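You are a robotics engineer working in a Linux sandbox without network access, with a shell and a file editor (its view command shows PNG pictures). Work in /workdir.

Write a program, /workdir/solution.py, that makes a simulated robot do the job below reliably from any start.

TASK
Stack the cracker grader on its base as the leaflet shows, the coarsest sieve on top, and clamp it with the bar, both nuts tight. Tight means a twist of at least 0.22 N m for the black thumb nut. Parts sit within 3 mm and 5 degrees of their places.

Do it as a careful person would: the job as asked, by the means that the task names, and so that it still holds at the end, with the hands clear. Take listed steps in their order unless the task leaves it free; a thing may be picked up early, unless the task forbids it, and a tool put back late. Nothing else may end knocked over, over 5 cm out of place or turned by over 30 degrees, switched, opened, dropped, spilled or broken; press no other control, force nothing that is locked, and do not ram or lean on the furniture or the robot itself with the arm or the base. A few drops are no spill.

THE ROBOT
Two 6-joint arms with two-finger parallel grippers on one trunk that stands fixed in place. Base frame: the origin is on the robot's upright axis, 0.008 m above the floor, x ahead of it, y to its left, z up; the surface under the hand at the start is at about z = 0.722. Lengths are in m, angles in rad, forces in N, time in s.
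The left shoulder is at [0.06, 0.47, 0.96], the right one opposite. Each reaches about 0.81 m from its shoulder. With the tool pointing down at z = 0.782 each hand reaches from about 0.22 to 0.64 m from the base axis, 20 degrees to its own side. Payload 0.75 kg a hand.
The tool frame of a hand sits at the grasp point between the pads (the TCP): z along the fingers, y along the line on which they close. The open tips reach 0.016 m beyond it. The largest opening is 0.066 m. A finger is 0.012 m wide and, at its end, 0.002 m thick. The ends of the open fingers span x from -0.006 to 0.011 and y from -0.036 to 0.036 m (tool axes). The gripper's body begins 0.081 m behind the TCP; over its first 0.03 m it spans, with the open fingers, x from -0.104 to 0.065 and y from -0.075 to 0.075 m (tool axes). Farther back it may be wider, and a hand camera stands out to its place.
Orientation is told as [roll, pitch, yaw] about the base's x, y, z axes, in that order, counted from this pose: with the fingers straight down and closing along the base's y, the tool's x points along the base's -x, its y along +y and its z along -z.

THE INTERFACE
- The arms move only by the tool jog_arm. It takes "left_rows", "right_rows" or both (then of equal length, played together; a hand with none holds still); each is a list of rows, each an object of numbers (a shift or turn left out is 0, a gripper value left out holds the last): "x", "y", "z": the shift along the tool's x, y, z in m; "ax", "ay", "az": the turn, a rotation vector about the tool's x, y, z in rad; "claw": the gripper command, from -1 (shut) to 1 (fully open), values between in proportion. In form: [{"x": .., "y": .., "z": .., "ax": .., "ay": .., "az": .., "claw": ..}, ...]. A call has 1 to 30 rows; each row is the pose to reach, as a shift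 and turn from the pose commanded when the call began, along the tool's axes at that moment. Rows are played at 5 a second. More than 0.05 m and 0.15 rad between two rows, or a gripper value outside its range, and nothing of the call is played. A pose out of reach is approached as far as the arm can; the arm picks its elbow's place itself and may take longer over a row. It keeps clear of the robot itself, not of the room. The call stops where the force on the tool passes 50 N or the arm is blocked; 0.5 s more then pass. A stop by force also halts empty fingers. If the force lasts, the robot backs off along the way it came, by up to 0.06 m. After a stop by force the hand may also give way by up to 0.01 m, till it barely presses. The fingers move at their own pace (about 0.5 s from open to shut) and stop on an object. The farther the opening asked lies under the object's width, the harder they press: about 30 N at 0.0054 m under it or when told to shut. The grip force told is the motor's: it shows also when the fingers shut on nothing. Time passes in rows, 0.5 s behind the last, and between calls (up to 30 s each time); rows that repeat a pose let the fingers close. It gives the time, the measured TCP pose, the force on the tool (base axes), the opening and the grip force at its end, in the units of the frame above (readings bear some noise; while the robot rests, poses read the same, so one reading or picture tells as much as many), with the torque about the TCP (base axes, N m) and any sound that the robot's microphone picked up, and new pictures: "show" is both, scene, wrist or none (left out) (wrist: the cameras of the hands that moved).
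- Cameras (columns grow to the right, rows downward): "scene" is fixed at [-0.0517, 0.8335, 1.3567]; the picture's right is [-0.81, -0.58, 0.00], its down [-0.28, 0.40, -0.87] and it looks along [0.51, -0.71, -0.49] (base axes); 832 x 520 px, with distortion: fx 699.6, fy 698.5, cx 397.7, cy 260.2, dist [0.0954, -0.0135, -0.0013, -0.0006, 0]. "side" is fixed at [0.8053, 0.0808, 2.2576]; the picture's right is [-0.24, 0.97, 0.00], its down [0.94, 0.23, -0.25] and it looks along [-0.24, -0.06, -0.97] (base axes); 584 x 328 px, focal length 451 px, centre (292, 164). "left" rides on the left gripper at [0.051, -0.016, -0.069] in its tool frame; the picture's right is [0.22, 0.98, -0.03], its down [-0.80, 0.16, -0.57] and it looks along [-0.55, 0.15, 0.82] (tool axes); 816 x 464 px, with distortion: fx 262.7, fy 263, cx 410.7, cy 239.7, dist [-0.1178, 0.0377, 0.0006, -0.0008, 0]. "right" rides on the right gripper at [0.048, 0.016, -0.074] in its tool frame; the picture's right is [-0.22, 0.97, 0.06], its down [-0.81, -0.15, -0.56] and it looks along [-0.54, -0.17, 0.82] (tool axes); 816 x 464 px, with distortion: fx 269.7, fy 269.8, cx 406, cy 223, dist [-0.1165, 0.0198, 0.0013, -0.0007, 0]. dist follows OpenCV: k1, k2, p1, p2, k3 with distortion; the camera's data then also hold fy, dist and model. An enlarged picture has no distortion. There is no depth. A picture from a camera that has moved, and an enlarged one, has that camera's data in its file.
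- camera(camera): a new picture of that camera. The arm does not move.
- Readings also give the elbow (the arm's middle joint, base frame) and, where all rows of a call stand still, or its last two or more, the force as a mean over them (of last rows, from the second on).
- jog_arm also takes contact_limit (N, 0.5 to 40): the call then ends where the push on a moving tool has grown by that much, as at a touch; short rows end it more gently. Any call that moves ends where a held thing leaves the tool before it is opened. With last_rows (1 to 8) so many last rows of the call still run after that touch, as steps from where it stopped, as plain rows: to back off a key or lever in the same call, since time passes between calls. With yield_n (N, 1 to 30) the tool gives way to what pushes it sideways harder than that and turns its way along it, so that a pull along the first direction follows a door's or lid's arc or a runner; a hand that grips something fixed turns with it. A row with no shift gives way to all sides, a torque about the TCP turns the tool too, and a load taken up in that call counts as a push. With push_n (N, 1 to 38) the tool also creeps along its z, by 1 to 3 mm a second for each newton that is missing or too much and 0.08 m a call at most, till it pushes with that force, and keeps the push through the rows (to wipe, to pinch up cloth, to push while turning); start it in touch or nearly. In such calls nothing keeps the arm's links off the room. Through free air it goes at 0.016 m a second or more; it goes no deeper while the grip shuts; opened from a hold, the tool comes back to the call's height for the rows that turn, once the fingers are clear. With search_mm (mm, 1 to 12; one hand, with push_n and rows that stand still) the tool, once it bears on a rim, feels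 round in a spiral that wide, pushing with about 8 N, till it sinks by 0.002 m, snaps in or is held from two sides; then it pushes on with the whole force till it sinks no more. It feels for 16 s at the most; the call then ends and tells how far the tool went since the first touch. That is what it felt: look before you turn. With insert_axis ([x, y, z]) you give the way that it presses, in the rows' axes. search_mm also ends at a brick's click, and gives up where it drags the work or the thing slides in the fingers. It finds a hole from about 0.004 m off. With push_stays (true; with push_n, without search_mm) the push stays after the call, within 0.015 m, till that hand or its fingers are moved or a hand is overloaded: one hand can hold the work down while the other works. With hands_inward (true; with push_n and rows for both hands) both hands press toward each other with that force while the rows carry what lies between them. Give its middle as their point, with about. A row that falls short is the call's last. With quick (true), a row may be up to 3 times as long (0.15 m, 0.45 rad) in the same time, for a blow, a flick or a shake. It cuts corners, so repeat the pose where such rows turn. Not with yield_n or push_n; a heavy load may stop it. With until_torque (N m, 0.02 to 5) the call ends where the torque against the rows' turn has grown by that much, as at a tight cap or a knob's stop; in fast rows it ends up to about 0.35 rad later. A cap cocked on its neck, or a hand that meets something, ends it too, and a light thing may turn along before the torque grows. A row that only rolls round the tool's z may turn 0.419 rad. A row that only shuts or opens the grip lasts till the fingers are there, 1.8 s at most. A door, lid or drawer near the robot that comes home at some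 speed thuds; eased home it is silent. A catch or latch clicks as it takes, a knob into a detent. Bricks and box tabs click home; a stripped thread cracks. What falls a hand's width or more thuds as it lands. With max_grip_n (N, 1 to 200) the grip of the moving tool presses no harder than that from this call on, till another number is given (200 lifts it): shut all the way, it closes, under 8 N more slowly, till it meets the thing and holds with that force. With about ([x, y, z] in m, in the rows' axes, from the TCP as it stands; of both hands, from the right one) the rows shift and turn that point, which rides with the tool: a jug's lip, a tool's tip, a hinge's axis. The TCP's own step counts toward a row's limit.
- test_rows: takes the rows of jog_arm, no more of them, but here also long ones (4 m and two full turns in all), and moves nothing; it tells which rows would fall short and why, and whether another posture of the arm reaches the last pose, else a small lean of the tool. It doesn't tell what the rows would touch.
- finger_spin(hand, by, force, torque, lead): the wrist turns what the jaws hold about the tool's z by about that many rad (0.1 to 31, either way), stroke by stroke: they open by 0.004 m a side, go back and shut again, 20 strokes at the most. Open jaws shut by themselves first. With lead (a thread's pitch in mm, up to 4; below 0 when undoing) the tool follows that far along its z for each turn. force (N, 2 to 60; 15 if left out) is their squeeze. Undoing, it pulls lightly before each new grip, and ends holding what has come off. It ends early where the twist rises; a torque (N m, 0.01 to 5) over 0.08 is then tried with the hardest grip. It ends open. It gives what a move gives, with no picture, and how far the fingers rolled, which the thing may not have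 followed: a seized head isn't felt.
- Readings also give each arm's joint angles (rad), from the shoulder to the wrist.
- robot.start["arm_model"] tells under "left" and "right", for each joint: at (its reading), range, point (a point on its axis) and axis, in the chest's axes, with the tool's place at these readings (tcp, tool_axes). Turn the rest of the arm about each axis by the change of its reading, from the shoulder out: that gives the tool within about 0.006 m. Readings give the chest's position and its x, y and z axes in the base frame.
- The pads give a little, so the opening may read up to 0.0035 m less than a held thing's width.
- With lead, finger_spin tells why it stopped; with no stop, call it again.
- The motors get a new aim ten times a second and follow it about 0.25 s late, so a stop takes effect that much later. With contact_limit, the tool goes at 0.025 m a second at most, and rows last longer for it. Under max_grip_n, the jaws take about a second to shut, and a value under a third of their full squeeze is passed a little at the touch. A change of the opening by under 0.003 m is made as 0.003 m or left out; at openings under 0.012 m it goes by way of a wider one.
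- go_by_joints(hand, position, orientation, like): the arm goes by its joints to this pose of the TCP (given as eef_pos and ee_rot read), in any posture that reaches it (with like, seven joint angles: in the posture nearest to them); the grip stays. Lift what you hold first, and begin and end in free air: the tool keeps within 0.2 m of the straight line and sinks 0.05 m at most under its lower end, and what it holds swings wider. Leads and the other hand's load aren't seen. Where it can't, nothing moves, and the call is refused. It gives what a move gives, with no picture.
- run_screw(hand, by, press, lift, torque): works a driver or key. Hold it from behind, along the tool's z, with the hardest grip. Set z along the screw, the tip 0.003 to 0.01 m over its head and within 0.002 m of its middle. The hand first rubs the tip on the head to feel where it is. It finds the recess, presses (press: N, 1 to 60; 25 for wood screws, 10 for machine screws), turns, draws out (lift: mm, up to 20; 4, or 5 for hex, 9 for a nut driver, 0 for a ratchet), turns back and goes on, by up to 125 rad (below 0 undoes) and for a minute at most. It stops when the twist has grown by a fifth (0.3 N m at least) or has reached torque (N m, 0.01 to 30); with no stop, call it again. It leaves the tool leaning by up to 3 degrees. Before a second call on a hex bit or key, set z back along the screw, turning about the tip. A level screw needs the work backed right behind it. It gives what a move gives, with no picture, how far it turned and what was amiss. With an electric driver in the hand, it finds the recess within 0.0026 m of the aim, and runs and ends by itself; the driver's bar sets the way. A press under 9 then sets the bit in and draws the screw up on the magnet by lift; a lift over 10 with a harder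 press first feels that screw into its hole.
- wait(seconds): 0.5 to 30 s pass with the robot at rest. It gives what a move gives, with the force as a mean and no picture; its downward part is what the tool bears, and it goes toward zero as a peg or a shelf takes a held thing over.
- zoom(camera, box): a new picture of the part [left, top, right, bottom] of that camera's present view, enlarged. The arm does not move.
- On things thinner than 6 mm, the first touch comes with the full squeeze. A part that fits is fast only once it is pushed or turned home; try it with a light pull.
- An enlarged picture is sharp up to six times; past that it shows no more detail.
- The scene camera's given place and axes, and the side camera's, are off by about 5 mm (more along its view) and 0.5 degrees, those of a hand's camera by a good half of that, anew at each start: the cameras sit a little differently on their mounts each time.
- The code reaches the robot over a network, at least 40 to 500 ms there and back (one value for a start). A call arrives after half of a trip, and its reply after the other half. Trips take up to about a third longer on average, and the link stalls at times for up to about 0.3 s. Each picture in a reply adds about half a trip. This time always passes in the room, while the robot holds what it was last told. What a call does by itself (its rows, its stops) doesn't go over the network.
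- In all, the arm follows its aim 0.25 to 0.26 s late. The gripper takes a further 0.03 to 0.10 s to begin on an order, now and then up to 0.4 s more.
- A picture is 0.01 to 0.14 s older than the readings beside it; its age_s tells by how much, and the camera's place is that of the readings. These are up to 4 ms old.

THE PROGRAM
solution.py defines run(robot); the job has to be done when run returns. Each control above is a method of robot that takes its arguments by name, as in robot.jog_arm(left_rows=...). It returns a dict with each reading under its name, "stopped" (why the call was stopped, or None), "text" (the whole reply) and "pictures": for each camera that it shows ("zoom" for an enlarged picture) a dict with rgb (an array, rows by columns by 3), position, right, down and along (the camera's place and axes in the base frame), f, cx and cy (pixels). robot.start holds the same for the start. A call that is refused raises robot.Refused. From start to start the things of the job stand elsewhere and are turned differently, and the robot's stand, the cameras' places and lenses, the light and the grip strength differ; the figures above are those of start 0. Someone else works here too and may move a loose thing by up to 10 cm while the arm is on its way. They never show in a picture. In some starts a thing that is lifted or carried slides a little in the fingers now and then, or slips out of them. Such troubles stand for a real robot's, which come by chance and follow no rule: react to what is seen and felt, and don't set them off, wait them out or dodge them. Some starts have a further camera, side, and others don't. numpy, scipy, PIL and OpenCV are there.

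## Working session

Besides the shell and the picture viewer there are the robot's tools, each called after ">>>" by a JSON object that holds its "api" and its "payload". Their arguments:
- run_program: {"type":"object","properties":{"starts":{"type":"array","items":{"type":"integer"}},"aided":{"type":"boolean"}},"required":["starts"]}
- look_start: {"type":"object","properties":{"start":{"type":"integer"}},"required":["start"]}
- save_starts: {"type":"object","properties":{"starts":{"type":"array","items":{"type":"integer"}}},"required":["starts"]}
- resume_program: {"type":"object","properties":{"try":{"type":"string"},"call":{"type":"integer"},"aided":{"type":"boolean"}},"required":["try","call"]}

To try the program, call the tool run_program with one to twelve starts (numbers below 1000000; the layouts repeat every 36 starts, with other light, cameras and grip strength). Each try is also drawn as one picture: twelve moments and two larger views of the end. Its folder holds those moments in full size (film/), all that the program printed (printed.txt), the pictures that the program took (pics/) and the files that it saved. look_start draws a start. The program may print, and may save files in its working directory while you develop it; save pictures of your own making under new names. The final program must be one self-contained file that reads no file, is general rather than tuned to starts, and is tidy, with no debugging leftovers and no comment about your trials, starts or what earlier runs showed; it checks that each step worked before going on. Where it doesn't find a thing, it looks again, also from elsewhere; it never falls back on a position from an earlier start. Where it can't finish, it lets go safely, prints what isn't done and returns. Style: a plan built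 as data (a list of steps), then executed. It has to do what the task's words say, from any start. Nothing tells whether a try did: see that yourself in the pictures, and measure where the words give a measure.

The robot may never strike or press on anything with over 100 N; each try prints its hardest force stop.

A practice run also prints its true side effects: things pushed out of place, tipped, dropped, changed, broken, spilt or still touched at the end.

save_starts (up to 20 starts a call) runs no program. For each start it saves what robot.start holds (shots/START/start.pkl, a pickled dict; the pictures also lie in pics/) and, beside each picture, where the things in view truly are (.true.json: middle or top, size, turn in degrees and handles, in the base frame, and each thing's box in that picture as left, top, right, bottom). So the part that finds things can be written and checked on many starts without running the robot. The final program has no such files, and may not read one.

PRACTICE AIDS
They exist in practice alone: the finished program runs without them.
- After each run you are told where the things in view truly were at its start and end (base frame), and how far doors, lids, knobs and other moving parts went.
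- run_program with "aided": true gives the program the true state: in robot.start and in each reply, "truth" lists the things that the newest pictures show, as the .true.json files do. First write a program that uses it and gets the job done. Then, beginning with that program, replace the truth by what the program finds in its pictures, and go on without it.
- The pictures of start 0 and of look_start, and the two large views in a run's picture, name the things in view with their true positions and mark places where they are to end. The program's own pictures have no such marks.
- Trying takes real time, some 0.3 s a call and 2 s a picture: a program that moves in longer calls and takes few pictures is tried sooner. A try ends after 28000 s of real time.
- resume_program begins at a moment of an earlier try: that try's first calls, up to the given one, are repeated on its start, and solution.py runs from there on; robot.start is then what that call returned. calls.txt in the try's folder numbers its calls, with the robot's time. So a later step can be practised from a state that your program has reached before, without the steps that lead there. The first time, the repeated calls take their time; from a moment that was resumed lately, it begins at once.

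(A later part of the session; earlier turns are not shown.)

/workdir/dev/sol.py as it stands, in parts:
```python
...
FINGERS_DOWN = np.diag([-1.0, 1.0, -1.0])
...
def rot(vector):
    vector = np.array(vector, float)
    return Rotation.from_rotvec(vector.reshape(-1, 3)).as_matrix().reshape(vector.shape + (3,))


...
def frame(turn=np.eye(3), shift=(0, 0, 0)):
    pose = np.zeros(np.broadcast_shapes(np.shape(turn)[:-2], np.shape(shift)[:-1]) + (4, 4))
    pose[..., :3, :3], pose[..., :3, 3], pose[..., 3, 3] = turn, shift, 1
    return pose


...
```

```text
truly, at the end (base frame, m): grader base middle [0.346, 0.034, 0.837], turned 92.0 degrees; crumb pan middle [0.346, 0.035, 0.796], turned 35.0 degrees; medium sieve middle [0.346, 0.034, 0.825], turned -107.0 degrees; fine sieve middle [0.346, 0.034, 0.853], turned 154.0 degrees; coarse sieve middle [0.345, 0.034, 0.881], turned 12.0 degrees; grader lid middle [0.346, 0.034, 0.905], turned 7.0 degrees; clamp bar middle [0.346, 0.035, 0.925], turned -88.0 degrees; black thumb nut middle [0.343, 0.119, 0.937], turned 152.0 degrees; black thumb nut middle [0.349, -0.05, 0.937], turned 113.0 degrees; brown mailer left front ear middle [0.353, -0.489, 0.734], turned to -0.0 degrees (shut 90.0, open 0.0); brown mailer front wall middle [0.322, -0.607, 0.734], turned to 0.0 degrees (shut 90.0, open 0.0); brown mailer left outer wall middle [0.438, -0.507, 0.734], turned to 0.0 degrees (shut 90.0, open 0.0); brown mailer left wall top middle [0.445, -0.478, 0.734], turned to 0.0 degrees (shut 90.0, open 0.0); grader parts board middle [0.356, 0.348, 0.737], turned -84.0 degrees; brown mailer left inner wall middle [0.452, -0.449, 0.734], turned to 0.0 degrees (shut 90.0, open 0.0); brown mailer middle [0.407, -0.628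, 0.734], turned -104.0 degrees
truly, parts that move: brown mailer left inner wall turns from 90 (shut) to 0 (open) degrees: 0 at the start, 0 to 0 on the way, 0 at the end; brown mailer left wall top turns from 90 (shut) to 0 (open) degrees: 0 at the start, 0 to 0 on the way, 0 at the end; brown mailer left front ear turns from 90 (shut) to 0 (open) degrees: -0 at the start, -0 to -0 on the way, -0 at the end; brown mailer left outer wall turns from 90 (shut) to 0 (open) degrees: 0 at the start, 0 to 0 on the way, 0 at the end; brown mailer left back ear turns from 90 (shut) to 0 (open) degrees: 0 at the start, 0 to 0 on the way, 0 at the end; brown mailer front wall turns from 90 (shut) to 0 (open) degrees: 0 at the start, 0 to 0 on the way, 0 at the end; brown mailer back wall turns from 90 (shut) to 0 (open) degrees: -0 at the start, -0 to -0 on the way, -0 at the end; brown mailer left lid wing turns from 90 (shut) to 0 (open) degrees: 0 at the start, 0 to 0 on the way, 0 at the end

start 3198: the program ran to its end; ended at 1330 s after 584 calls; force stops 0; side effects: none; picture: runs/043_start3198/film.png
truly, at the start (base frame, m): grader base middle [0.453, 0.097, 0.831], turned 5.0 degrees; crumb pan middle [0.394, 0.463, 0.757], turned 133.0 degrees; fine sieve middle [0.594, -0.311, 0.757], turned -30.0 degrees; medium sieve middle [0.394, 0.32, 0.757], turned -2.0 degrees; coarse sieve middle [0.561, 0.467, 0.757], turned 155.0 degrees; grader lid middle [0.474, -0.132, 0.753], turned -66.0 degrees; clamp bar middle [0.346, -0.216, 0.746], turned 91.0 degrees; black thumb nut middle [0.32, -0.026, 0.738], turned 71.0 degrees; black thumb nut middle [0.42, -0.257, 0.746], turned -139.0 degrees; grader parts board middle [0.484, 0.379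, 0.736], turned -88.0 degrees; grader parts board middle [0.434, -0.2, 0.736], turned -78.0 degrees
truly, at the end (base frame, m): grader base middle [0.453, 0.097, 0.831], turned 6.0 degrees; crumb pan middle [0.453, 0.097, 0.792], turned -123.0 degrees; fine sieve middle [0.453, 0.096, 0.819], turned 64.0 degrees; medium sieve middle [0.453, 0.097, 0.846], turned 53.0 degrees; coarse sieve middle [0.453, 0.097, 0.873], turned 6.0 degrees; grader lid middle [0.453, 0.098, 0.896], turned 25.0 degrees; clamp bar middle [0.453, 0.096, 0.915], turned -174.0 degrees; black thumb nut middle [0.534, 0.105, 0.927], turned -24.0 degrees; black thumb nut middle [0.373, 0.089, 0.927], turned 44.0 degrees; brown mailer left inner wall middle [0.366, -0.468, 0.733], turned to 0.0 degrees (shut 90.0, open 0.0); brown mailer left wall top middle [0.379, -0.494, 0.733], turned to 0.0 degrees (shut 90.0, open 0.0); brown mailer left outer wall middle [0.392, -0.521, 0.733], turned to 0.0 degrees (shut 90.0, open 0.0); brown mailer left front ear middle [0.316, -0.563, 0.733], turned to -0.0 degrees (shut 90.0, open 0.0); brown mailer left back ear middle [0.471, -0.485, 0.733], turned to 0.0 degrees (shut 90.0, open 0.0); brown mailer middle [0.449, -0.633, 0.733], turned -63.0 degrees; brown mailer front wall middle [0.37, -0.672, 0.733], turned to 0.0 degrees (shut 90.0, open 0.0)
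truly, parts that move: brown mailer left inner wall turns from 90 (shut) to 0 (open) degrees: 0 at the start, 0 to 0 on the way, 0 at the end; brown mailer left wall top turns from 90 (shut) to 0 (open) degrees: 0 at the start, 0 to 0 on the way, 0 at the end; brown mailer left front ear turns from 90 (shut) to 0 (open) degrees: -0 at the start, -0 to -0 on the way, -0 at the end; brown mailer left outer wall turns from 90 (shut) to 0 (open) degrees: 0 at the start, 0 to 0 on the way, 0 at the end; brown mailer left back ear turns from 90 (shut) to 0 (open) degrees: 0 at the start, 0 to 0 on the way, 0 at the end; brown mailer front wall turns from 90 (shut) to 0 (open) degrees: 0 at the start, 0 to 0 on the way, 0 at the end; brown mailer left lid wing turns from 90 (shut) to 0 (open) degrees: 0 at the start, 0 to 0 on the way, 0 at the end; brown mailer back wall turns from 90 (shut) to 0 (open) degrees: -0 at the start, -0 to -0 on the way, -0 at the end

start 3235: the program ran to its end; ended at 1454 s after 612 calls; force stops 0; side effects: none; picture: runs/043_start3235/film.png
truly, at the start (base frame, m): grader base middle [0.42, 0.105, 0.818], turned -143.0 degrees; crumb pan middle [0.54, -0.122, 0.746], turned -157.0 degrees; fine sieve middle [0.539, -0.353, 0.744], turned 120.0 degrees; medium sieve middle [0.296, 0.433, 0.746], turned -32.0 degrees; coarse sieve middle [0.323, 0.294, 0.746], turned -66.0 degrees; grader lid middle [0.478, 0.522, 0.742], turned 74.0 degrees; clamp bar middle [0.368, -0.195, 0.735], turned 88.0 degrees; black thumb nut middle [0.435, -0.125, 0.736], turned 163.0 degrees; black thumb nut middle [0.418, -0.26, 0.736], turned -57.0 degrees; grader parts board middle [0.469, -0.192, 0.726], turned -86.0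 degrees; grader parts board middle [0.378, 0.386, 0.726], turned -82.0 degrees
truly, at the end (base frame, m): grader base middle [0.421, 0.101, 0.818], turned -144.0 degrees; crumb pan middle [0.42, 0.102, 0.781], turned -105.0 degrees; fine sieve middle [0.421, 0.103, 0.807], turned -98.0 degrees; medium sieve middle [0.42, 0.102, 0.833], turned 10.0 degrees; coarse sieve middle [0.421, 0.102, 0.859], turned 138.0 degrees; grader lid middle [0.422, 0.101, 0.881], turned 49.0 degrees; clamp bar middle [0.421, 0.101, 0.899], turned -144.0 degrees; black thumb nut middle [0.484, 0.147, 0.911], turned -12.0 degrees; black thumb nut middle [0.357, 0.056, 0.911], turned 10.0 degrees; brown mailer left front ear middle [0.345, -0.466, 0.723], turned to -0.0 degrees (shut 90.0, open 0.0); brown mailer front wall middle [0.337, -0.588, 0.723], turned to 0.0 degrees (shut 90.0, open 0.0); brown mailer left outer wall middle [0.432, -0.468, 0.723], turned to 0.0 degrees (shut 90.0, open 0.0); grader parts board middle [0.378, 0.386, 0.726], turned -82.0 degrees; brown mailer left wall top middle [0.433, -0.438, 0.723], turned to -0.0 degrees (shut 90.0, open 0.0); brown mailer left inner wall middle [0.435, -0.409, 0.723], turned to -0.0 degrees (shut 90.0, open 0.0); brown mailer middle [0.424, -0.593, 0.723], turned -93.0 degrees
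truly, parts that move: brown mailer left front ear turns from 90 (shut) to 0 (open) degrees: -0 at the start, -0 to -0 on the way, -0 at the end; brown mailer front wall turns from 90 (shut) to 0 (open) degrees: 0 at the start, 0 to 0 on the way, 0 at the end; brown mailer left outer wall turns from 90 (shut) to 0 (open) degrees: 0 at the start, 0 to 0 on the way, 0 at the end; brown mailer left wall top turns from 90 (shut) to 0 (open) degrees: 0 at the start, 0 to 0 on the way, -0 at the end; brown mailer left inner wall turns from 90 (shut) to 0 (open) degrees: 0 at the start, 0 to 0 on the way, -0 at the end; brown mailer left back ear turns from 90 (shut) to 0 (open) degrees: 0 at the start, 0 to 0 on the way, 0 at the end; brown mailer right front ear turns from 90 (shut) to 0 (open) degrees: -0 at the start, -0 to -0 on the way, -0 at the end; brown mailer back wall turns from 90 (shut) to 0 (open) degrees: -0 at the start, -0 to -0 on the way, -0 at the end

start 3272: the program ran to its end; ended at 1691 s after 693 calls; force stops 0; side effects: none; picture: runs/043_start3272/film.png
truly, at the start (base frame, m): grader base middle [0.397, 0.106, 0.824], turned 169.0 degrees; crumb pan middle [0.43, -0.099, 0.747], turned -121.0 degrees; fine sieve middle [0.35, 0.485, 0.747], turned -89.0 degrees; medium sieve middle [0.493, 0.448, 0.747], turned 108.0 degrees; coarse sieve middle [0.468, -0.3, 0.747], turned -173.0 degrees; grader lid middle [0.427, 0.302, 0.743], turned -57.0 degrees; clamp bar middle [0.274, -0.168, 0.736], turned 85.0 degrees; black thumb nut middle [0.334, -0.085, 0.736], turned -6.0 degrees; black thumb nut middle [0.351, -0.219, 0.736], turned 161.0 degrees; grader parts board middle [0.379, -0.181, 0.726], turned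 -90.0 degrees; grader parts board middle [0.4, 0.394, 0.726], turned -99.0 degrees; grader leaflet middle [0.678, 0.023, 0.854], turned -87.0 degrees; brown mailer left inner wall middle [0.4, -0.494, 0.723], turned to 0.0 degrees (shut 90.0, open 0.0); brown mailer left front ear middle [0.293, -0.505, 0.723], turned to -0.0 degrees (shut 90.0, open 0.0); brown mailer left wall top middle [0.385, -0.52, 0.723], turned to 0.0 degrees (shut 90.0, open 0.0)
truly, at the end (base frame, m): grader base middle [0.395, 0.107, 0.824], turned 168.0 degrees; crumb pan middle [0.395, 0.106, 0.784], turned -48.0 degrees; fine sieve middle [0.395, 0.107, 0.812], turned -93.0 degrees; medium sieve middle [0.394, 0.108, 0.839], turned 49.0 degrees; coarse sieve middle [0.395, 0.107, 0.867], turned 5.0 degrees; grader lid middle [0.395, 0.106, 0.89], turned 1.0 degrees; clamp bar middle [0.396, 0.107, 0.91], turned 168.0 degrees; black thumb nut middle [0.314, 0.124, 0.922], turned 117.0 degrees; black thumb nut middle [0.476, 0.089, 0.922], turned 9.0 degrees; brown mailer left front ear middle [0.293, -0.505, 0.723], turned to -0.0 degrees (shut 90.0, open 0.0); brown mailer left wall top middle [0.385, -0.52, 0.723], turned to 0.0 degrees (shut 90.0, open 0.0); brown mailer left outer wall middle [0.37, -0.546, 0.723], turned to 0.0 degrees (shut 90.0, open 0.0); brown mailer left inner wall middle [0.4, -0.494, 0.723], turned to 0.0 degrees (shut 90.0, open 0.0); grader parts board middle [0.4, 0.394, 0.726], turned -99.0 degrees; brown mailer left back ear middle [0.443, -0.592, 0.723], turned to 0.0 degrees (shut 90.0, open 0.0); brown mailer front wall middle [0.231, -0.61, 0.723], turned to 0.0 degrees (shut 90.0, open 0.0)
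truly, parts that move: brown mailer left inner wall turns from 90 (shut) to 0 (open) degrees: 0 at the start, 0 to 0 on the way, 0 at the end; brown mailer left front ear turns from 90 (shut) to 0 (open) degrees: -0 at the start, -0 to -0 on the way, -0 at the end; brown mailer left wall top turns from 90 (shut) to 0 (open) degrees: 0 at the start, 0 to 0 on the way, 0 at the end; brown mailer left outer wall turns from 90 (shut) to 0 (open) degrees: 0 at the start, 0 to 0 on the way, 0 at the end; brown mailer left back ear turns from 90 (shut) to 0 (open) degrees: 0 at the start, 0 to 0 on the way, 0 at the end; brown mailer front wall turns from 90 (shut) to 0 (open) degrees: 0 at the start, 0 to 0 on the way, 0 at the end; brown mailer left lid wing turns from 90 (shut) to 0 (open) degrees: 0 at the start, 0 to 0 on the way, 0 at the end

start 3310: the program ran to its end; ended at 1766 s after 670 calls; force stops 0; side effects: none; picture: runs/043_start3310/film.png
truly, at the start (base frame, m): grader base middle [0.475, 0.126, 0.84], turned 47.0 degrees; crumb pan middle [0.265, 0.517, 0.761], turned -180.0 degrees; medium sieve middle [0.467, -0.099, 0.761], turned 124.0 degrees; fine sieve middle [0.302, 0.348, 0.761], turned -34.0 degrees; coarse sieve middle [0.458, 0.539, 0.761], turned 176.0 degrees; grader lid middle [0.53, -0.26, 0.757], turned 65.0 degrees; clamp bar middle [0.263, -0.154, 0.749], turned -86.0 degrees; black thumb nut middle [0.359, -0.102, 0.75], turned 91.0 degrees; black thumb nut middle [0.357, -0.241, 0.75], turned -77.0 degrees; grader parts board middle [0.396, -0.163, 0.739], turned -87.0 degrees; brown mailer left lid wing middle [0.447, -0.434, 0.737], turned to 0.0 degrees (shut 90.0, open 0.0); grader parts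 board middle [0.374, 0.421, 0.739], turned -85.0 degrees; brown mailer tuck flap middle [0.58, -0.425, 0.737], turned to -0.0 degrees (shut 90.0, open 0.0); brown mailer left back ear middle [0.385, -0.5, 0.737], turned to 0.0 degrees (shut 90.0, open 0.0)
truly, at the end (base frame, m): grader base middle [0.475, 0.124, 0.84], turned 47.0 degrees; crumb pan middle [0.476, 0.125, 0.799], turned -1.0 degrees; medium sieve middle [0.476, 0.125, 0.828], turned 97.0 degrees; fine sieve middle [0.476, 0.125, 0.856], turned -125.0 degrees; coarse sieve middle [0.475, 0.125, 0.885], turned -60.0 degrees; grader lid middle [0.476, 0.125, 0.909], turned -17.0 degrees; clamp bar middle [0.475, 0.124, 0.929], turned -133.0 degrees; black thumb nut middle [0.533, 0.187, 0.942], turned -8.0 degrees; black thumb nut middle [0.416, 0.062, 0.942], turned 14.0 degrees; brown mailer left inner wall middle [0.285, -0.539, 0.737], turned to 0.0 degrees (shut 90.0, open 0.0); brown mailer left wall top middle [0.31, -0.555, 0.737], turned to 0.0 degrees (shut 90.0, open 0.0); brown mailer left back ear middle [0.385, -0.5, 0.737], turned to 0.0 degrees (shut 90.0, open 0.0); brown mailer left outer wall middle [0.335, -0.571, 0.737], turned to 0.0 degrees (shut 90.0, open 0.0); grader parts board middle [0.374, 0.421, 0.739], turned -85.0 degrees; brown mailer left lid wing middle [0.447, -0.434, 0.737], turned to 0.0 degrees (shut 90.0, open 0.0); brown mailer left front ear middle [0.29, -0.645, 0.737], turned to -0.0 degrees (shut 90.0, open 0.0)
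truly, parts that move: brown mailer left lid wing turns from 90 (shut) to 0 (open) degrees: 0 at the start, 0 to 0 on the way, 0 at the end; brown mailer tuck flap turns from 90 (shut) to 0 (open) degrees: -0 at the start, -0 to -0 on the way, -0 at the end; brown mailer left back ear turns from 90 (shut) to 0 (open) degrees: 0 at the start, 0 to 0 on the way, 0 at the end; brown mailer left inner wall turns from 90 (shut) to 0 (open) degrees: 0 at the start, 0 to 0 on the way, 0 at the end; brown mailer left wall top turns from 90 (shut) to 0 (open) degrees: 0 at the start, 0 to 0 on the way, 0 at the end; brown mailer left outer wall turns from 90 (shut) to 0 (open) degrees: 0 at the start, 0 to 0 on the way, 0 at the end; brown mailer left front ear turns from 90 (shut) to 0 (open) degrees: -0 at the start, -0 to -0 on the way, -0 at the end; brown mailer back wall turns from 90 (shut) to 0 (open) degrees: -0 at the start, -0 to -0 on the way, -0 at the end

start 3347: the program ran to its end; ended at 1419 s after 605 calls; force stops 0; side effects: none; picture: runs/043_start3347/film.png
truly, at the start (base frame, m): grader base middle [0.425, 0.054, 0.834], turned -90.0 degrees; crumb pan middle [0.614, -0.356, 0.756], turned -179.0 degrees; fine sieve middle [0.597, -0.142, 0.756], turned -116.0 degrees; medium sieve middle [0.336, 0.452, 0.756], turned 121.0 degrees; coarse sieve middle [0.422, 0.293, 0.756], turned -52.0 degrees; grader lid middle [0.511, 0.501, 0.752], turned -8.0 degrees; clamp bar middle [0.393, -0.214, 0.745], turned 97.0 degrees; black thumb nut middle [0.593, 0.006, 0.738], turned -117.0 degrees; black thumb nut middle [0.449, -0.306, 0.745], turned 81.0 degrees; grader parts board middle [0.502, -0.228, 0.735], turned -90.0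 degrees; grader parts board middle [0.397, 0.386, 0.735], turned -86.0 degrees; brown mailer left inner wall middle [0.389, -0.418, 0.733], turned to 0.0 degrees (shut 90.0, open 0.0); brown mailer left wall top middle [0.398, -0.446, 0.733], turned to 0.0 degrees (shut 90.0, open 0.0)
truly, at the end (base frame, m): grader base middle [0.425, 0.054, 0.834], turned -89.0 degrees; crumb pan middle [0.424, 0.054, 0.794], turned -140.0 degrees; fine sieve middle [0.424, 0.053, 0.822], turned -98.0 degrees; medium sieve middle [0.424, 0.054, 0.85], turned -70.0 degrees; coarse sieve middle [0.424, 0.053, 0.878], turned 32.0 degrees; grader lid middle [0.425, 0.054, 0.901], turned 154.0 degrees; clamp bar middle [0.425, 0.055, 0.921], turned 91.0 degrees; black thumb nut middle [0.424, 0.137, 0.933], turned 142.0 degrees; black thumb nut middle [0.426, -0.03, 0.933], turned -121.0 degrees; brown mailer left front ear middle [0.328, -0.506, 0.733], turned to -0.0 degrees (shut 90.0, open 0.0); brown mailer left outer wall middle [0.409, -0.474, 0.733], turned to 0.0 degrees (shut 90.0, open 0.0); brown mailer left wall top middle [0.398, -0.446, 0.733], turned to 0.0 degrees (shut 90.0, open 0.0); brown mailer left inner wall middle [0.389, -0.418, 0.733], turned to 0.0 degrees (shut 90.0, open 0.0); grader parts board middle [0.397, 0.386, 0.735], turned -86.0 degrees; brown mailer front wall middle [0.368, -0.621, 0.733], turned to 0.0 degrees (shut 90.0, open 0.0); brown mailer middle [0.451, -0.591, 0.733], turned -70.0 degrees
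truly, parts that move: brown mailer left inner wall turns from 90 (shut) to 0 (open) degrees: 0 at the start, 0 to 0 on the way, 0 at the end; brown mailer left wall top turns from 90 (shut) to 0 (open) degrees: 0 at the start, 0 to 0 on the way, 0 at the end; brown mailer left front ear turns from 90 (shut) to 0 (open) degrees: -0 at the start, -0 to -0 on the way, -0 at the end; brown mailer left outer wall turns from 90 (shut) to 0 (open) degrees: 0 at the start, 0 to 0 on the way, 0 at the end; brown mailer front wall turns from 90 (shut) to 0 (open) degrees: 0 at the start, 0 to 0 on the way, 0 at the end; brown mailer left back ear turns from 90 (shut) to 0 (open) degrees: 0 at the start, 0 to 0 on the way, 0 at the end; brown mailer right front ear turns from 90 (shut) to 0 (open) degrees: -0 at the start, -0 to -0 on the way, -0 at the end; brown mailer left lid wing turns from 90 (shut) to 0 (open) degrees: 0 at the start, 0 to 0 on the way, 0 at the end
```

```bash
cd /workdir; dev/sm 043 130 7; dev/lg 043_start3087 | sed -n '/^STEP 10/,$p' | cut -c1-190 | head -60
```

```text
== 043_start2606 577 1418.7 s real time 2514
 442 979 tightened 0.57 gap 0.18 left -0.3 T(497 361 927 y18 t0) T(412 351 826 y-173 t0 s1.018)
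 574 1405 tightened 0.44 gap 0.19 left -0.4 T(327 341 927 y52 t0) T(411 351 826 y-173 t0 s1.018)
  end T(411 351 826 y-173 t0 s1.018) p(-0.7 0.3|0 0) f(-0.8 0.3|0 0) m(-0.4 0.4|0 1) c(0.1 0.3|1 0) l(-0.1 -0.4|1 0) b(1.0 0.0|1 0)
== 043_start2643 719 1619.3 s real time 2857
Trouble at 'set the first sieve on the pan': the fine sieve is not where it was
Trouble at 'set the first sieve on the pan': the fine sieve lies badly in the fingers
Trouble at 'set the second sieve on the first': the medium sieve is not where it was
 531 1099 tightened 0.50 gap 0.09 left 0.7 T(588 209 940 y-154 t0) T(500 195 834 y9 t0 s1.061)
Trouble at 'start the second nut': the nut is not where it was
 717 1609 tightened 0.54 gap 0.35 left -0.3 T(411 181 940 y177 t0) T(499 195 834 y9 t0 s1.061)
  end T(499 195 834 y9 t0 s1.061) p(-0.3 -0.9|1 -1) f(-0.4 -0.9|0 -1) m(-0.5 -0.5|0 0) c(-0.2 -1.2|0 -1) l(0.3 -0.6|1 -1) b(0.2 -1.0|0 -1)
== 043_start3013 768 1644.6 s real time 3035
Trouble at 'set the coarse sieve on top': the coarse sieve does not sit right
 [call 352 jog_arm ['stopped: stopped in row 6 (right hand): the held thing left the tool; the commanded pose is now the measured 
Trouble at 'lay the bar over the studs': the right arm stopped: stopped in row 6 (right hand): the held thing left the tool; the c
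 [call 556 jog_arm ['stopped: stopped in row 27 (left hand): the held thing left the tool; the commanded pose is now the measured 
Trouble at 'tighten the first nut': the left arm stopped: stopped in row 27 (left hand): the held thing left the tool; the command
 630 1218 tightened 0.45 gap 0.14 left -0.2 T(420 88 937 y-19 t0) T(446 6 835 y108 t0 s1.029)
 766 1634 tightened 0.49 gap 0.17 left 0.1 T(473 -78 937 y-69 t0) T(447 5 835 y108 t0 s1.029)
  end T(447 5 835 y108 t0 s1.029) p(0.4 0.1|0 -1) f(0.2 0.4|0 0) m(0.4 -0.1|0 -1) c(0.7 -0.5|1 -1) l(0.9 -0.4|1 -1) b(-0.3 -1.2|0 -1)
== 043_start3050 670 1556.7 s real time 2901
Trouble at 'set the pan on the base': the pan does not sit right
Trouble at 'set the first sieve on the pan': the fine sieve is not where it was
 523 1111 tightened 0.37 gap 0.19 left -0.4 T(424 35 923 y-156 t0) T(432 -44 830 y-84 t0 s0.941)
 668 1546 tightened 0.47 gap 0.08 left -1.1 T(439 -123 923 y-38 t0) T(431 -45 830 y-85 t0 s0.941)
  end T(431 -45 830 y-85 t0 s0.941) p(0.1 1.0|1 1) f(-0.1 1.1|0 2) m(-0.1 0.4|0 1) c(0.3 0.1|1 0) l(-0.4 -0.0|0 0) b(0.3 0.0|1 0)
== 043_start3087 829 1806.8 s real time 2634
Trouble at 'set the coarse sieve on top': the left arm cannot reach
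Trouble at 'set the coarse sieve on top': the coarse sieve lies badly in the fingers
 [call 326 jog_arm ['stopped: stopped in row 11 (right hand): the held thing left the tool; the commanded pose is now the measured
 [call 327 go_by_joints ['heard: thud'] ]
Trouble at 'lay the bar over the studs': the right arm stopped: stopped in row 11 (right hand): the held thing left the tool; the 
Trouble at 'lay the bar over the studs': the bar is not to be seen
Trouble at 'lay the bar over the studs': the bar is not to be seen
  end T(543 4 818 y-40 t0 s0.926)
== 043_start3124 667 1713.5 s real time 3000
 476 1162 tightened 0.46 gap 0.15 left -0.8 T(496 231 927 y69 t0) T(512 150 829 y-79 t0 s0.982)
 665 1703 tightened 0.49 gap 0.21 left 0.3 T(528 69 927 y-89 t0) T(512 150 829 y-79 t0 s0.982)
  end T(512 150 829 y-79 t0 s0.982) p(-0.9 0.4|-1 1) f(-0.9 0.4|-1 1) m(-1.3 0.9|-1 1) c(-1.1 0.6|-1 1) l(-1.0 1.0|-1 2) b(0.2 -1.0|0 -1)
== 043_start3161 582 1368.2 s real time 2443
Trouble at 'start the first nut': the nut is not where it was
 447 948 tightened 0.58 gap 0.08 left -0.6 T(343 119 937 y151 t0) T(345 34 837 y91 t0 s1.009)
 579 1355 tightened 0.56 gap 0.20 left 0.0 T(349 -50 937 y113 t0) T(346 34 837 y92 t0 s1.009)
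  end T(346 34 837 y92 t0 s1.009) p(0.2 0.4|0 1) m(0.0 -0.1|0 0) f(-0.1 -0.4|0 0) c(-0.9 -0.8|-1 0) l(-0.3 -0.5|0 0) b(0.1 0.7|0 1)
== 043_start3198 584 1329.8 s real time 2629
 449 931 tightened 0.38 gap 0.18 left 0.6 T(534 105 927 y-24 t0) T(454 97 831 y6 t0 s0.966)
 582 1322 tightened 0.42 gap 0.22 left -0.3 T(373 89 927 y44 t0) T(453 97 831 y6 t0 s0.966)
  end T(453 97 831 y6 t0 s0.966) p(-0.6 -0.4|0 0) f(-0.4 -0.6|0 -1) m(-0.7 -0.4|0 0) c(-0.5 -0.1|0 0) l(-0.5 0.3|0 1) b(-0.1 -0.8|0 -1)
== 043_start3235 612 1454.2 s real time 2792
 467 1017 tightened 0.53 gap 0.08 left -0.1 T(488 150 911 y-13 t0) T(424 104 818 y-145 t0 s0.932)
 610 1444 tightened 0.40 gap 0.09 left -0.5 T(357 56 911 y10 t0) T(421 101 818 y-144 t0 s0.932)
  end T(421 101 818 y-144 t0 s0.932) p(-0.1 0.8|-1 1) f(-0.0 0.9|0 2) m(-0.4 0.5|-1 1) c(0.3 0.2|0 1) l(0.8 -0.5|1 0) b(0.3 -0.1|0 0)
== 043_start3272 693 1691.0 s real time 2994
Trouble at 'set the coarse sieve on top': the right arm cannot reach
Trouble at 'set the coarse sieve on top': the coarse sieve lies badly in the fingers
 483 1092 tightened 0.52 gap 0.08 left -2.1 T(314 124 922 y117 t0) T(395 106 824 y168 t0 s0.989)
 662 1620 tightened 0.49 gap 0.05 left -0.5 T(476 89 922 y9 t0) T(395 107 824 y168 t0 s0.989)
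  end T(395 107 824 y168 t0 s0.989) p(-0.2 -0.0|0 -1) f(-0.2 0.3|0 0) m(-0.7 1.0|-1 1) c(-0.3 0.5|0 0) l(-0.3 -0.4|0 -1) b(0.7 0.1|1 0)
== 043_start3310 670 1765.5 s real time 3067
 [call 145 jog_arm ['stopped: stopped in row 5 (left hand): the held thing left the tool; the commanded pose is now the measured o
Trouble at 'set the second sieve on the first': the left arm stopped: stopped in row 5 (left hand): the held thing left the tool; 
 [call 246 jog_arm ['stopped: stopped in row 5 (right hand): the held thing left the tool; the commanded pose is now the measured 
Trouble at 'put the lid on': the right arm stopped: stopped in row 5 (right hand): the held thing left the tool; the commanded pos
 523 1284 tightened 0.47 gap 0.07 left 0.1 T(535 189 942 y-9 t0) T(476 126 840 y47 t0 s1.020)
 668 1753 tightened 0.36 gap 0.15 left -0.6 T(416 62 942 y14 t0) T(475 124 840 y47 t0 s1.020)
  end T(475 124 840 y47 t0 s1.020) p(0.9 0.6|1 1) m(1.6 0.9|1 1) f(1.3 1.0|1 1) c(0.7 0.8|0 1) l(0.5 0.7|1 1) b(0.4 -0.0|0 0)
== 043_start3347 605 1418.5 s real time 2671
 475 1007 tightened 0.56 gap 0.13 left -0.3 T(424 138 933 y141 t0) T(424 54 834 y-89 t0 s0.995)
 603 1408 tightened 0.47 gap 0.21 left 0.4 T(426 -30 933 y-121 t0) T(425 54 834 y-89 t0 s0.995)
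  end T(425 54 834 y-89 t0 s0.995) p(-0.7 0.0|-1 0) f(-0.9 -0.1|-1 -1) m(-1.3 0.2|-1 0) c(-0.8 -0.6|-1 -1) l(0.2 -0.4|0 0) b(0.4 0.8|0 1)
STEP 10 lay the bar over the studs 314 554 cpu 172
 314 554 relay? direct inf best 3.66 [0.4 -0.1 0.83]
 314 554 take bar right effort 1.30 lean 30
 318 575 rec bar 1 [0. -0.5 0.3 0. 0. 1.2] out 0.41 match 0.95 pale
 321 578 rec bar 1 [0. 0.5 -0.4 0. 0. -1.1] out 0.39 match 0.95 pale
 322 580 around bar [0.7 0.4 -0.1 0.4 -7.3 -0.9]
 323 580 shut 23.4
 325 582 rec bar 1 [0.8 -0.3 -0.5 1.2 -2.3 -8.4] out 0.38 match 0.97 pale
 [call 326 jog_arm ['stopped: stopped in row 11 (right hand): the held thing left the tool; the commanded pose is now the measured one', 'stopped in row 11 (right hand): the held thing left 
 [call 327 go_by_joints ['heard: thud'] ]
Trouble at 'lay the bar over the studs': the right arm stopped: stopped in row 11 (right hand): the held thing left the tool; the commanded pose is now the measured one
 341 616 rec bar 3 [1. 0.3 0.2 -21.6 -2.2 3.9] out 0.08 match 0.35 pale
 341 616 rec bar 3 [-1.9 -1.4 -5.5 -9.7 -129.2 3.9] out 0.13 match 0.35 pale
 341 616 rec bar 3 [-3.7 1.9 5.3 -9.2 -126.2 3.1] out 0.12 match 0.29 pale
 341 616 rec bar 3 [0.5 3.4 1.1 49.7 35.2 4.4] out 0.03 match 0.19 pale
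 341 616 rec bar 3 [-0.1 0.1 -1.1 -10. 25.9 -16.6] out 0.08 match 0.35 pale
 341 616 rec bar 3 [-2.2 -0.4 -4.6 -7.5 -127. 3.1] out 0.13 match 0.27 pale
 341 616 rec bar 3 [-2.9 -1.1 -4.3 -8.1 -114.2 3.1] out 0.12 match 0.24 pale
 341 616 rec bar 3 [1.4 1.5 -5.4 -6. -137.1 14.3] out 0.16 match 0.16 pale
 341 616 rec bar 3 [0.4 0.1 -5.7 -5.4 -137. 14.3] out 0.17 match 0.43 pale
 341 616 rec bar 3 [-4.1 0.7 5.7 -11. -126. 2.4] out 0.13 match 0.28 pale
 341 616 rec bar 3 [-1.6 -0.5 -5.2 -5.6 -113. 3.1] out 0.17 match 0.30 pale
 341 616 rec bar 3 [-1.9 1.2 -5. -9.4 -123.9 1.9] out 0.17 match 0.32 pale
 341 616 rec bar 3 [-1.6 2. 2.8 95.7 -7.8 -9.2] out 0.08 match 0.28 pale
 341 616 rec bar 3 [-2.8 0.4 -5.1 -6.2 -109.9 2. ] out 0.16 match 0.34 pale
 341 616 rec bar 3 [-2.9 1.4 6.7 -9.5 -118.4 2.4] out 0.13 match 0.34 pale
 341 616 rec bar 3 [2. 2.1 -5.4 -4.1 -146.5 14.6] out 0.15 match 0.25 pale
 341 616 rec bar 3 [-3.4 -1.3 5.6 -10.4 -115.8 1.6] out 0.11 match 0.38 pale
 341 616 rec bar 3 [1.7 0.2 -5.6 -5.8 -145. 14.9] out 0.17 match 0.19 pale
 341 616 rec bar 3 [-1.5 -0.5 1.5 -46.7 2. -43.5] out 0.09 match 0.34 pale
 341 616 rec bar 3 [3. 2. 7.1 53.5 66.4 -15.2] out 0.05 match 0.30 pale
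 341 616 rec bar 3 [-0.7 -0.9 -0.7 -53.7 -25.2 34.3] out 0.03 match 0.29 pale
 341 616 rec bar 3 [2.5 1.9 1.9 13.1 46.4 1.1] out 0.08 match 0.34 pale
 341 616 rec bar 3 [2.4 0.1 6.5 0.5 37.3 3.9] out 0.06 match 0.22 pale
 341 616 rec bar 3 [3. -0.9 1.5 -20.6 54.1 1.3] out 0.07 match 0.38 pale
 341 616 rec bar 3 [5.1 -0.4 8. -50.5 -8.9 1.9] out 0.07 match 0.22 pale
 341 616 rec bar 3 [-0.2 1.7 -1.8 32.2 -105.4 -5.2] out 0.10 match 0.29 pale
 341 616 rec bar 3 [1.4 -0.5 1.1 9.3 -49.8 -14.8] out 0.07 match 0.47 pale
 341 616 rec bar 3 [3. 0.1 6.3 -32.1 12.9 -14.4] out 0.07 match 0.22 pale
 341 616 rec bar 3 [-1.8 3.7 2.3 35.2 49.5 14.3] out 0.06 match 0.46 pale
 341 616 rec bar 3 [0.8 0.2 -6.5 3.3 48.7 1.5] out 0.15 match 0.40 pale
 391 720 rec bar 25 [1.5 1.3 -1.5 -17.8 -102.2 3.9] out 0.07 match 0.42 pale
 391 720 rec bar 25 [3.5 6.5 -7.7 1.3 -119.7 10.4] out 0.14 match 0.38 pale
 391 720 rec bar 25 [0.8 0.4 -4.7 -23.4 342.3 1.2] out 0.06 match 0.47 pale
 391 720 rec bar 25 [0.2 -1.7 -1.6 -23.1 131. -6.5] out 0.11 match 0.49 pale
 391 720 rec bar 25 [2.1 -0.8 -1.3 -15. -95.9 24.1] out 0.08 match 0.42 pale
 391 720 rec bar 25 [-1.1 0.9 -0.4 19.5 337.5 29. ] out 0.06 match 0.39 pale
 391 720 rec bar 25 [-1.8 2. -8.6 72.8 0.9 -4.9] out 0.06 match 0.23 pale
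 391 720 rec bar 25 [-0.3 -0.8 -5.8 -7.1 -90.3 16.2] out 0.14 match 0.44 pale
 391 720 rec bar 25 [-0.4 -1.4 -1.9 -49. -12.1 -19.9] out 0.09 match 0.43 pale
 391 720 rec bar 25 [1.1 -2.4 -5.3 0.2 -131.1 13.8] out 0.11 match 0.31 pale
 391 720 rec bar 25 [0. 6. -5.7 -6.3 151.8 22.5] out 0.08 match 0.37 pale
 391 720 rec bar 25 [2. 0.8 -2.3 -46.9 -139. 5.9] out 0.10 match 0.34 pale
 391 720 rec bar 25 [3.7 0.2 -3. 29.1 34.9 24.7] out 0.07 match 0.37 pale
 391 720 rec bar 25 [1.2 0.9 0.1 30.7 -72.7 -6.4] out 0.09 match 0.31 pale
 391 720 rec bar 25 [4.9 -0.8 -1.7 -1.5 -259.9 19.8] out 0.10 match 0.37 pale
 391 720 rec bar 25 [1.6 1. -2. 11.8 46.5 -23.3] out 0.06 match 0.40 pale
 391 720 rec bar 25 [1.3 -0.7 -0.5 53.8 -126.3 15.3] out 0.10 match 0.37 pale
 391 720 rec bar 25 [-0.1 -1.5 -0.9 -2.2 84. -0.8] out 0.10 match 0.53 pale
 391 720 rec bar 25 [2.2 0.3 -2.3 22.5 -69.9 12. ] out 0.09 match 0.15 pale
```

```bash
cd /workdir && cat > dev/t46.py <<'EOF'
import sys,pickle,types; sys.path.insert(0,'dev')
from sol import *
np.set_printoptions(precision=3,suppress=True,linewidth=200)
def load(run):
    F=open(f'runs/{run}/rec.pkl','rb'); s=pickle.load(F); c=[None]
    while 1:
        try: c.append(pickle.load(F))
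        except Exception: return s,c
def path(c,n):
    name,kw,r=c[n]; h='left' if 'left_rows' in kw else 'right'
    k=n-1
    while h+'_eef_pos' not in c[k][2]: k-=1
    p=c[k][2]; T=frame(Rotation.from_euler('xyz',p[h+'_ee_rot']).as_matrix()@FINGERS_DOWN,p[h+'_eef_pos'])
    return h,np.array([T]+[T@frame(rot([x['ax'],x['ay'],x['az']]),[x['x'],x['y'],x['z']]) for x in kw[h+'_rows']])
if __name__=='__main__':
    s,c=load(sys.argv[1]); n=int(sys.argv[2]); h,P=path(c,n)
    for i,T in enumerate(P): print(i,T[:3,3],T[:3,2],T[:3,0])
    print(c[n][2][h+'_eef_pos'],c[n][2][h+'_grip_width'])
EOF
python3 dev/t46.py 043_start3087 326; cat dev/dv; ls runs/043_start3087/film
```

```text
0 [ 0.376 -0.218  0.781] [-0.03  -0.54  -0.841] [-0.01  -0.841  0.54 ]
1 [ 0.38  -0.214  0.798] [-0.019 -0.532 -0.847] [-0.017 -0.847  0.532]
2 [ 0.376 -0.217  0.802] [-0.035 -0.53  -0.847] [-0.05  -0.846  0.532]
3 [ 0.375 -0.216  0.802] [-0.046 -0.514 -0.856] [-0.099 -0.851  0.516]
4 [ 0.373 -0.216  0.802] [-0.058 -0.499 -0.864] [-0.149 -0.852  0.502]
5 [ 0.372 -0.215  0.803] [-0.071 -0.483 -0.873] [-0.201 -0.85   0.487]
6 [ 0.37  -0.215  0.804] [-0.084 -0.467 -0.88 ] [-0.253 -0.845  0.472]
7 [ 0.369 -0.214  0.804] [-0.096 -0.45  -0.888] [-0.304 -0.836  0.456]
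8 [ 0.368 -0.213  0.805] [-0.108 -0.432 -0.895] [-0.356 -0.824  0.441]
9 [ 0.366 -0.213  0.806] [-0.12  -0.414 -0.902] [-0.407 -0.808  0.425]
10 [ 0.365 -0.212  0.807] [-0.132 -0.395 -0.909] [-0.459 -0.788  0.41 ]
11 [ 0.363 -0.211  0.808] [-0.144 -0.376 -0.916] [-0.51  -0.765  0.394]
12 [ 0.362 -0.21   0.809] [-0.155 -0.355 -0.922] [-0.561 -0.736  0.378]
13 [ 0.361 -0.209  0.81 ] [-0.167 -0.333 -0.928] [-0.612 -0.703  0.363]
14 [ 0.359 -0.208  0.811] [-0.179 -0.31  -0.934] [-0.662 -0.664  0.347]
15 [ 0.358 -0.206  0.813] [-0.19  -0.286 -0.939] [-0.711 -0.619  0.332]
16 [ 0.357 -0.205  0.814] [-0.201 -0.26  -0.944] [-0.758 -0.569  0.318]
17 [ 0.355 -0.203  0.816] [-0.212 -0.234 -0.949] [-0.802 -0.513  0.305]
18 [ 0.354 -0.202  0.818] [-0.222 -0.206 -0.953] [-0.843 -0.451  0.294]
19 [ 0.354 -0.198  0.82 ] [-0.227 -0.172 -0.959] [-0.88  -0.386  0.277]
20 [ 0.354 -0.191  0.822] [-0.221 -0.128 -0.967] [-0.913 -0.32   0.251]
21 [ 0.354 -0.184  0.824] [-0.215 -0.084 -0.973] [-0.941 -0.25   0.229]
22 [ 0.355 -0.177  0.827] [-0.207 -0.04  -0.978] [-0.962 -0.176  0.211]
23 [ 0.356 -0.17   0.83 ] [-0.198  0.004 -0.98 ] [-0.976 -0.099  0.196]
24 [ 0.357 -0.162  0.834] [-0.187  0.05  -0.981] [-0.982 -0.016  0.186]
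25 [ 0.359 -0.155  0.838] [-0.174  0.098 -0.98 ] [-0.981  0.073  0.181]
26 [ 0.36  -0.149  0.841] [-0.166  0.139 -0.976] [-0.968  0.164  0.188]
27 [ 0.359 -0.148  0.841] [-0.171  0.167 -0.971] [-0.944  0.255  0.21 ]
28 [ 0.359 -0.147  0.841] [-0.174  0.193 -0.966] [-0.911  0.341  0.232]
29 [ 0.359 -0.146  0.84 ] [-0.176  0.218 -0.96 ] [-0.871  0.421  0.255]
30 [ 0.359 -0.145  0.84 ] [-0.177  0.242 -0.954] [-0.824  0.493  0.278]
[0.3627, -0.2094, 0.8112] 0.0
#!/usr/bin/env python3
# dv run cols scale n1 n2 ... -> /tmp/v.png (last fit drawing of each call)
import cv2,glob,sys,numpy as np
d=sorted(glob.glob('/workdir/runs/'+sys.argv[1]+'*'))[-1]; cols=int(sys.argv[2]); k=float(sys.argv[3]); T=[]
for n in sys.argv[4:]:
    n,_,i=n.partition(':'); im=cv2.imread(sorted(glob.glob(d+'/d%04d_*.jpg'%int(n)))[int(i or -1)])
    for x in range(0,im.shape[1],816): t=im[:,x:x+816].copy(); cv2.putText(t,n,(5,25),0,.9,(0,255,255),2); T.append(t)
while len(T)%cols: T.append(T[0]*0)
cv2.imwrite('/tmp/v.png',cv2.resize(np.vstack([np.hstack(T[i:i+cols]) for i in range(0,len(T),cols)]),None,fx=k,fy=k,interpolation=cv2.INTER_AREA))
00_0s.png
01_40s.png
02_90s.png
03_190s.png
04_265s.png
05_414s.png
06_578s.png
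07_951s.png
08_1111s.png
09_1303s.png
10_1619s.png
11_1807s.png
```

View /workdir/runs/043_start3087/film.png

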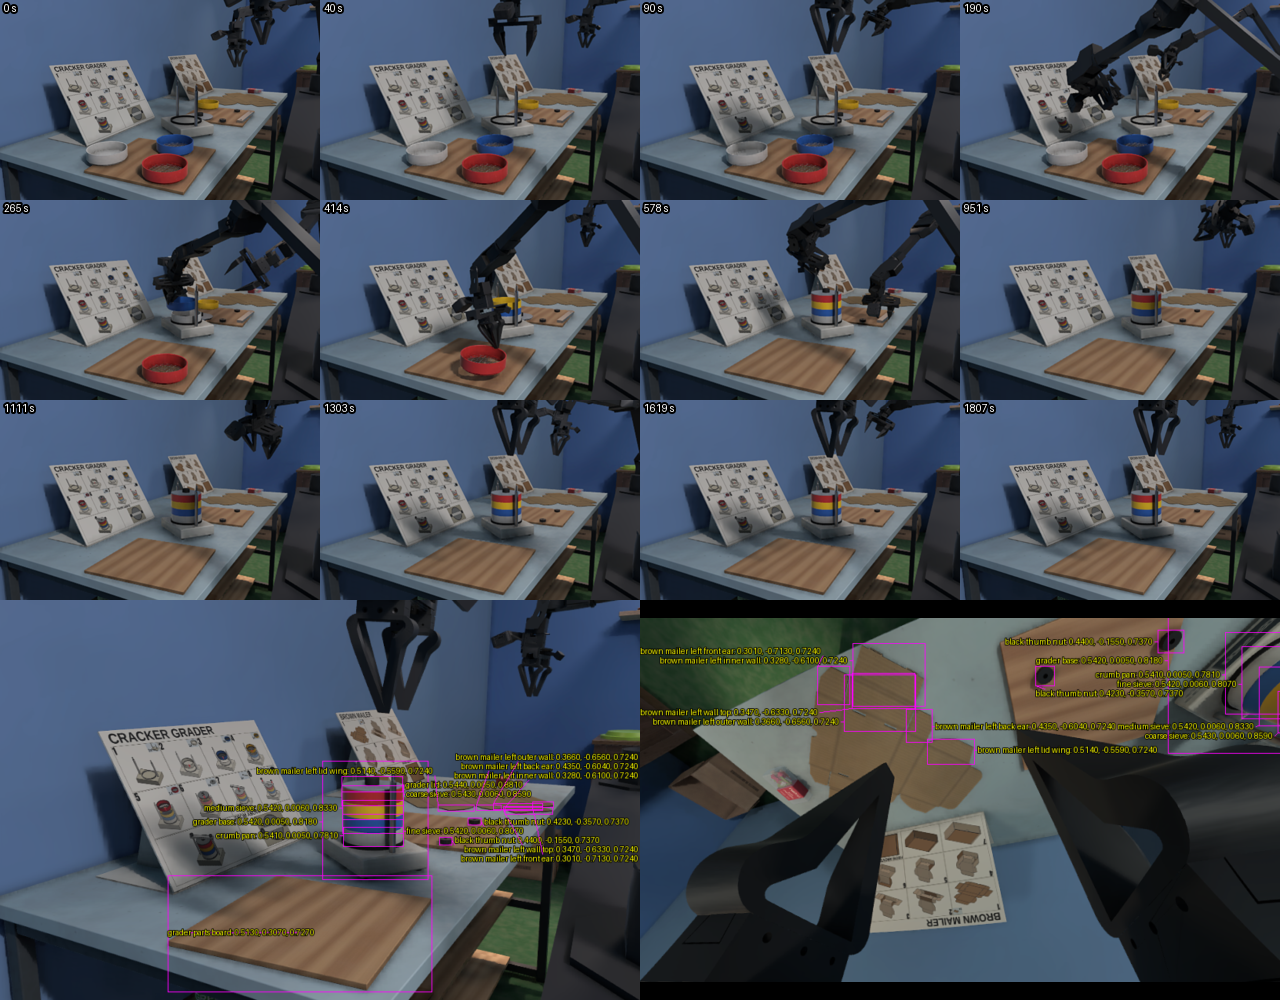

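```bash
cd /workdir && cat src/g_grip.py
```

```text
# ---------------------------------------------------------------- choosing grips

# How the fingers take each shape, closing along its y (mm): where, between which heights, how wide
# it is there and how far they open around it.
Handle = namedtuple("Handle", "xs y low top width opening")
BY_THE_WALL = Handle([0], 61.2, 17, 35, 3, 28)
HANDLES = {PAN: BY_THE_WALL, SIEVE: BY_THE_WALL, LID: Handle([0], 0, 13, 24, 30, 50),
           BAR: Handle([-44, -22, 0, 22, 44], 0, 3, 11, 26, 44), NUT: Handle([0], 0, 3, 12, 29.5, 46),
           BESIDE_LID: Handle([0], 76, 3, 9, 0, 0)}
LEANS = np.unique(np.outer([-1, 1], [0, 7.5, 15, 22.5, 30, 37, 42, 45.5, 49, 52.5])) * DEG
NOTCH = 10 * DEG
HOVER = 0.04

Move = namedtuple("Move", "effort arm grip start goal")


def grips_on(thing):
    """The tool's poses in the thing's frame, for every place and lean and either way round."""
    handle = HANDLES[thing.shape]
    x, lean, flip = grid(handle.xs, LEANS, (0, np.pi)).T
    z = handle.low + 6.5 * abs(np.sin(lean))
    tips = np.c_[x + (z - handle.top) * np.tan(lean), np.full(len(z), handle.y), z] * thing.scale * MM
    return frame(about(Y, lean) @ about(Z, flip) @ FINGERS_DOWN, tips) @ frame(shift=-FINGERTIP)


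def has_in_fingers(arm, thing):
    width = HANDLES[thing.shape].width * thing.scale * MM
    return max(width - 5 * MM, 0.6 * MM) < arm.opening < width + 6 * MM


def alike(thing, pose):
    """The poses in which a thing looks the same as in this one, turned clockwise by one notch after another."""
    return pose @ frame(about(-Z, np.arange(0, 6.28, NOTCH if thing.shape.round else np.pi)))


def efforts(room, arm, thing, pose, height=HOVER, grips=None):
    """How awkward each grip is at each alike pose, when it is reached from `height` above; inf where it cannot be done.

    The margins are narrower for a thing that is in the hand already.
    """
    handle, (least_slack, least_gap) = HANDLES[thing.shape], (-0.06, 1.5 * MM) if thing is arm.held else (0, 3 * MM)
    tools = alike(thing, pose) @ (grips_on(thing) if grips is None else grips)[:, None]
    postures = arm.ik(raised(tools, np.linspace(0, height, int(height / 0.025) + 2)[:, None, None]))
    slack = arm.slack(postures).min(0)
    usable = (slack > least_slack) & (np.ptp(postures, axis=0).max(-1) < 1)
    gaps = np.zeros(slack.shape)
    gaps[usable] = np.min([room.clearance(arm, postures[:, usable], opening * MM, thing, precise=True)
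                           for opening in {handle.width, handle.opening}], (0, 1))
    effort = 3 * np.maximum(0.5 - slack, 0) ** 2 + 0.15 * abs(postures[0, ..., 3]) + 3 * np.maximum(1 - gaps / 0.02, 0) ** 2
    return np.where(gaps > least_gap, effort, np.inf)


def sweeps(room, arm, nut, pose, grips):
    """How far each grip can turn a nut clockwise from each alike pose."""
    postures = arm.ik(alike(nut, pose) @ grips[:, None])
    easy = efforts(room, arm, nut, raised(pose, -4 * MM), 6 * MM, raised(grips, 4 * MM)) < 1.7
    onward = easy & np.roll(easy, -1, 1) & (abs(np.roll(postures, -1, 1) - postures).max(-1) < 0.4)
    return NOTCH * np.cumprod([np.roll(onward, -count, 1) for count in range(28)], 0).sum(0)


def best_move(arm, thing, start, take, goal=None, put=None):
    """The easiest grip for taking a thing at `start` and putting it at `goal`, given the efforts at both.

    An upright hand is preferred, with its camera well above the thing.
    """
    if goal is None:
        goal, put = start, np.zeros_like(take)
    grips = grips_on(thing)
    lean, eye = np.pi - tilt_of(grips), carry(grips, arm.mount[:3, 3])[:, 2] - thing.height
    total = take.min(1) + put.min(1) + 1.5 * lean ** 2 + 1.5 * lean ** 4 + 400 * carry(grips, FINGERTIP)[:, 0] ** 2
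    total += np.where(eye > 0.012, 3 * np.maximum(1 - eye / 0.04, 0) ** 2, np.inf)
    best = total.argmin()
    return Move(total[best], arm, grips[best], alike(thing, start)[take[best].argmin()], alike(thing, goal)[put[best].argmin()])
```

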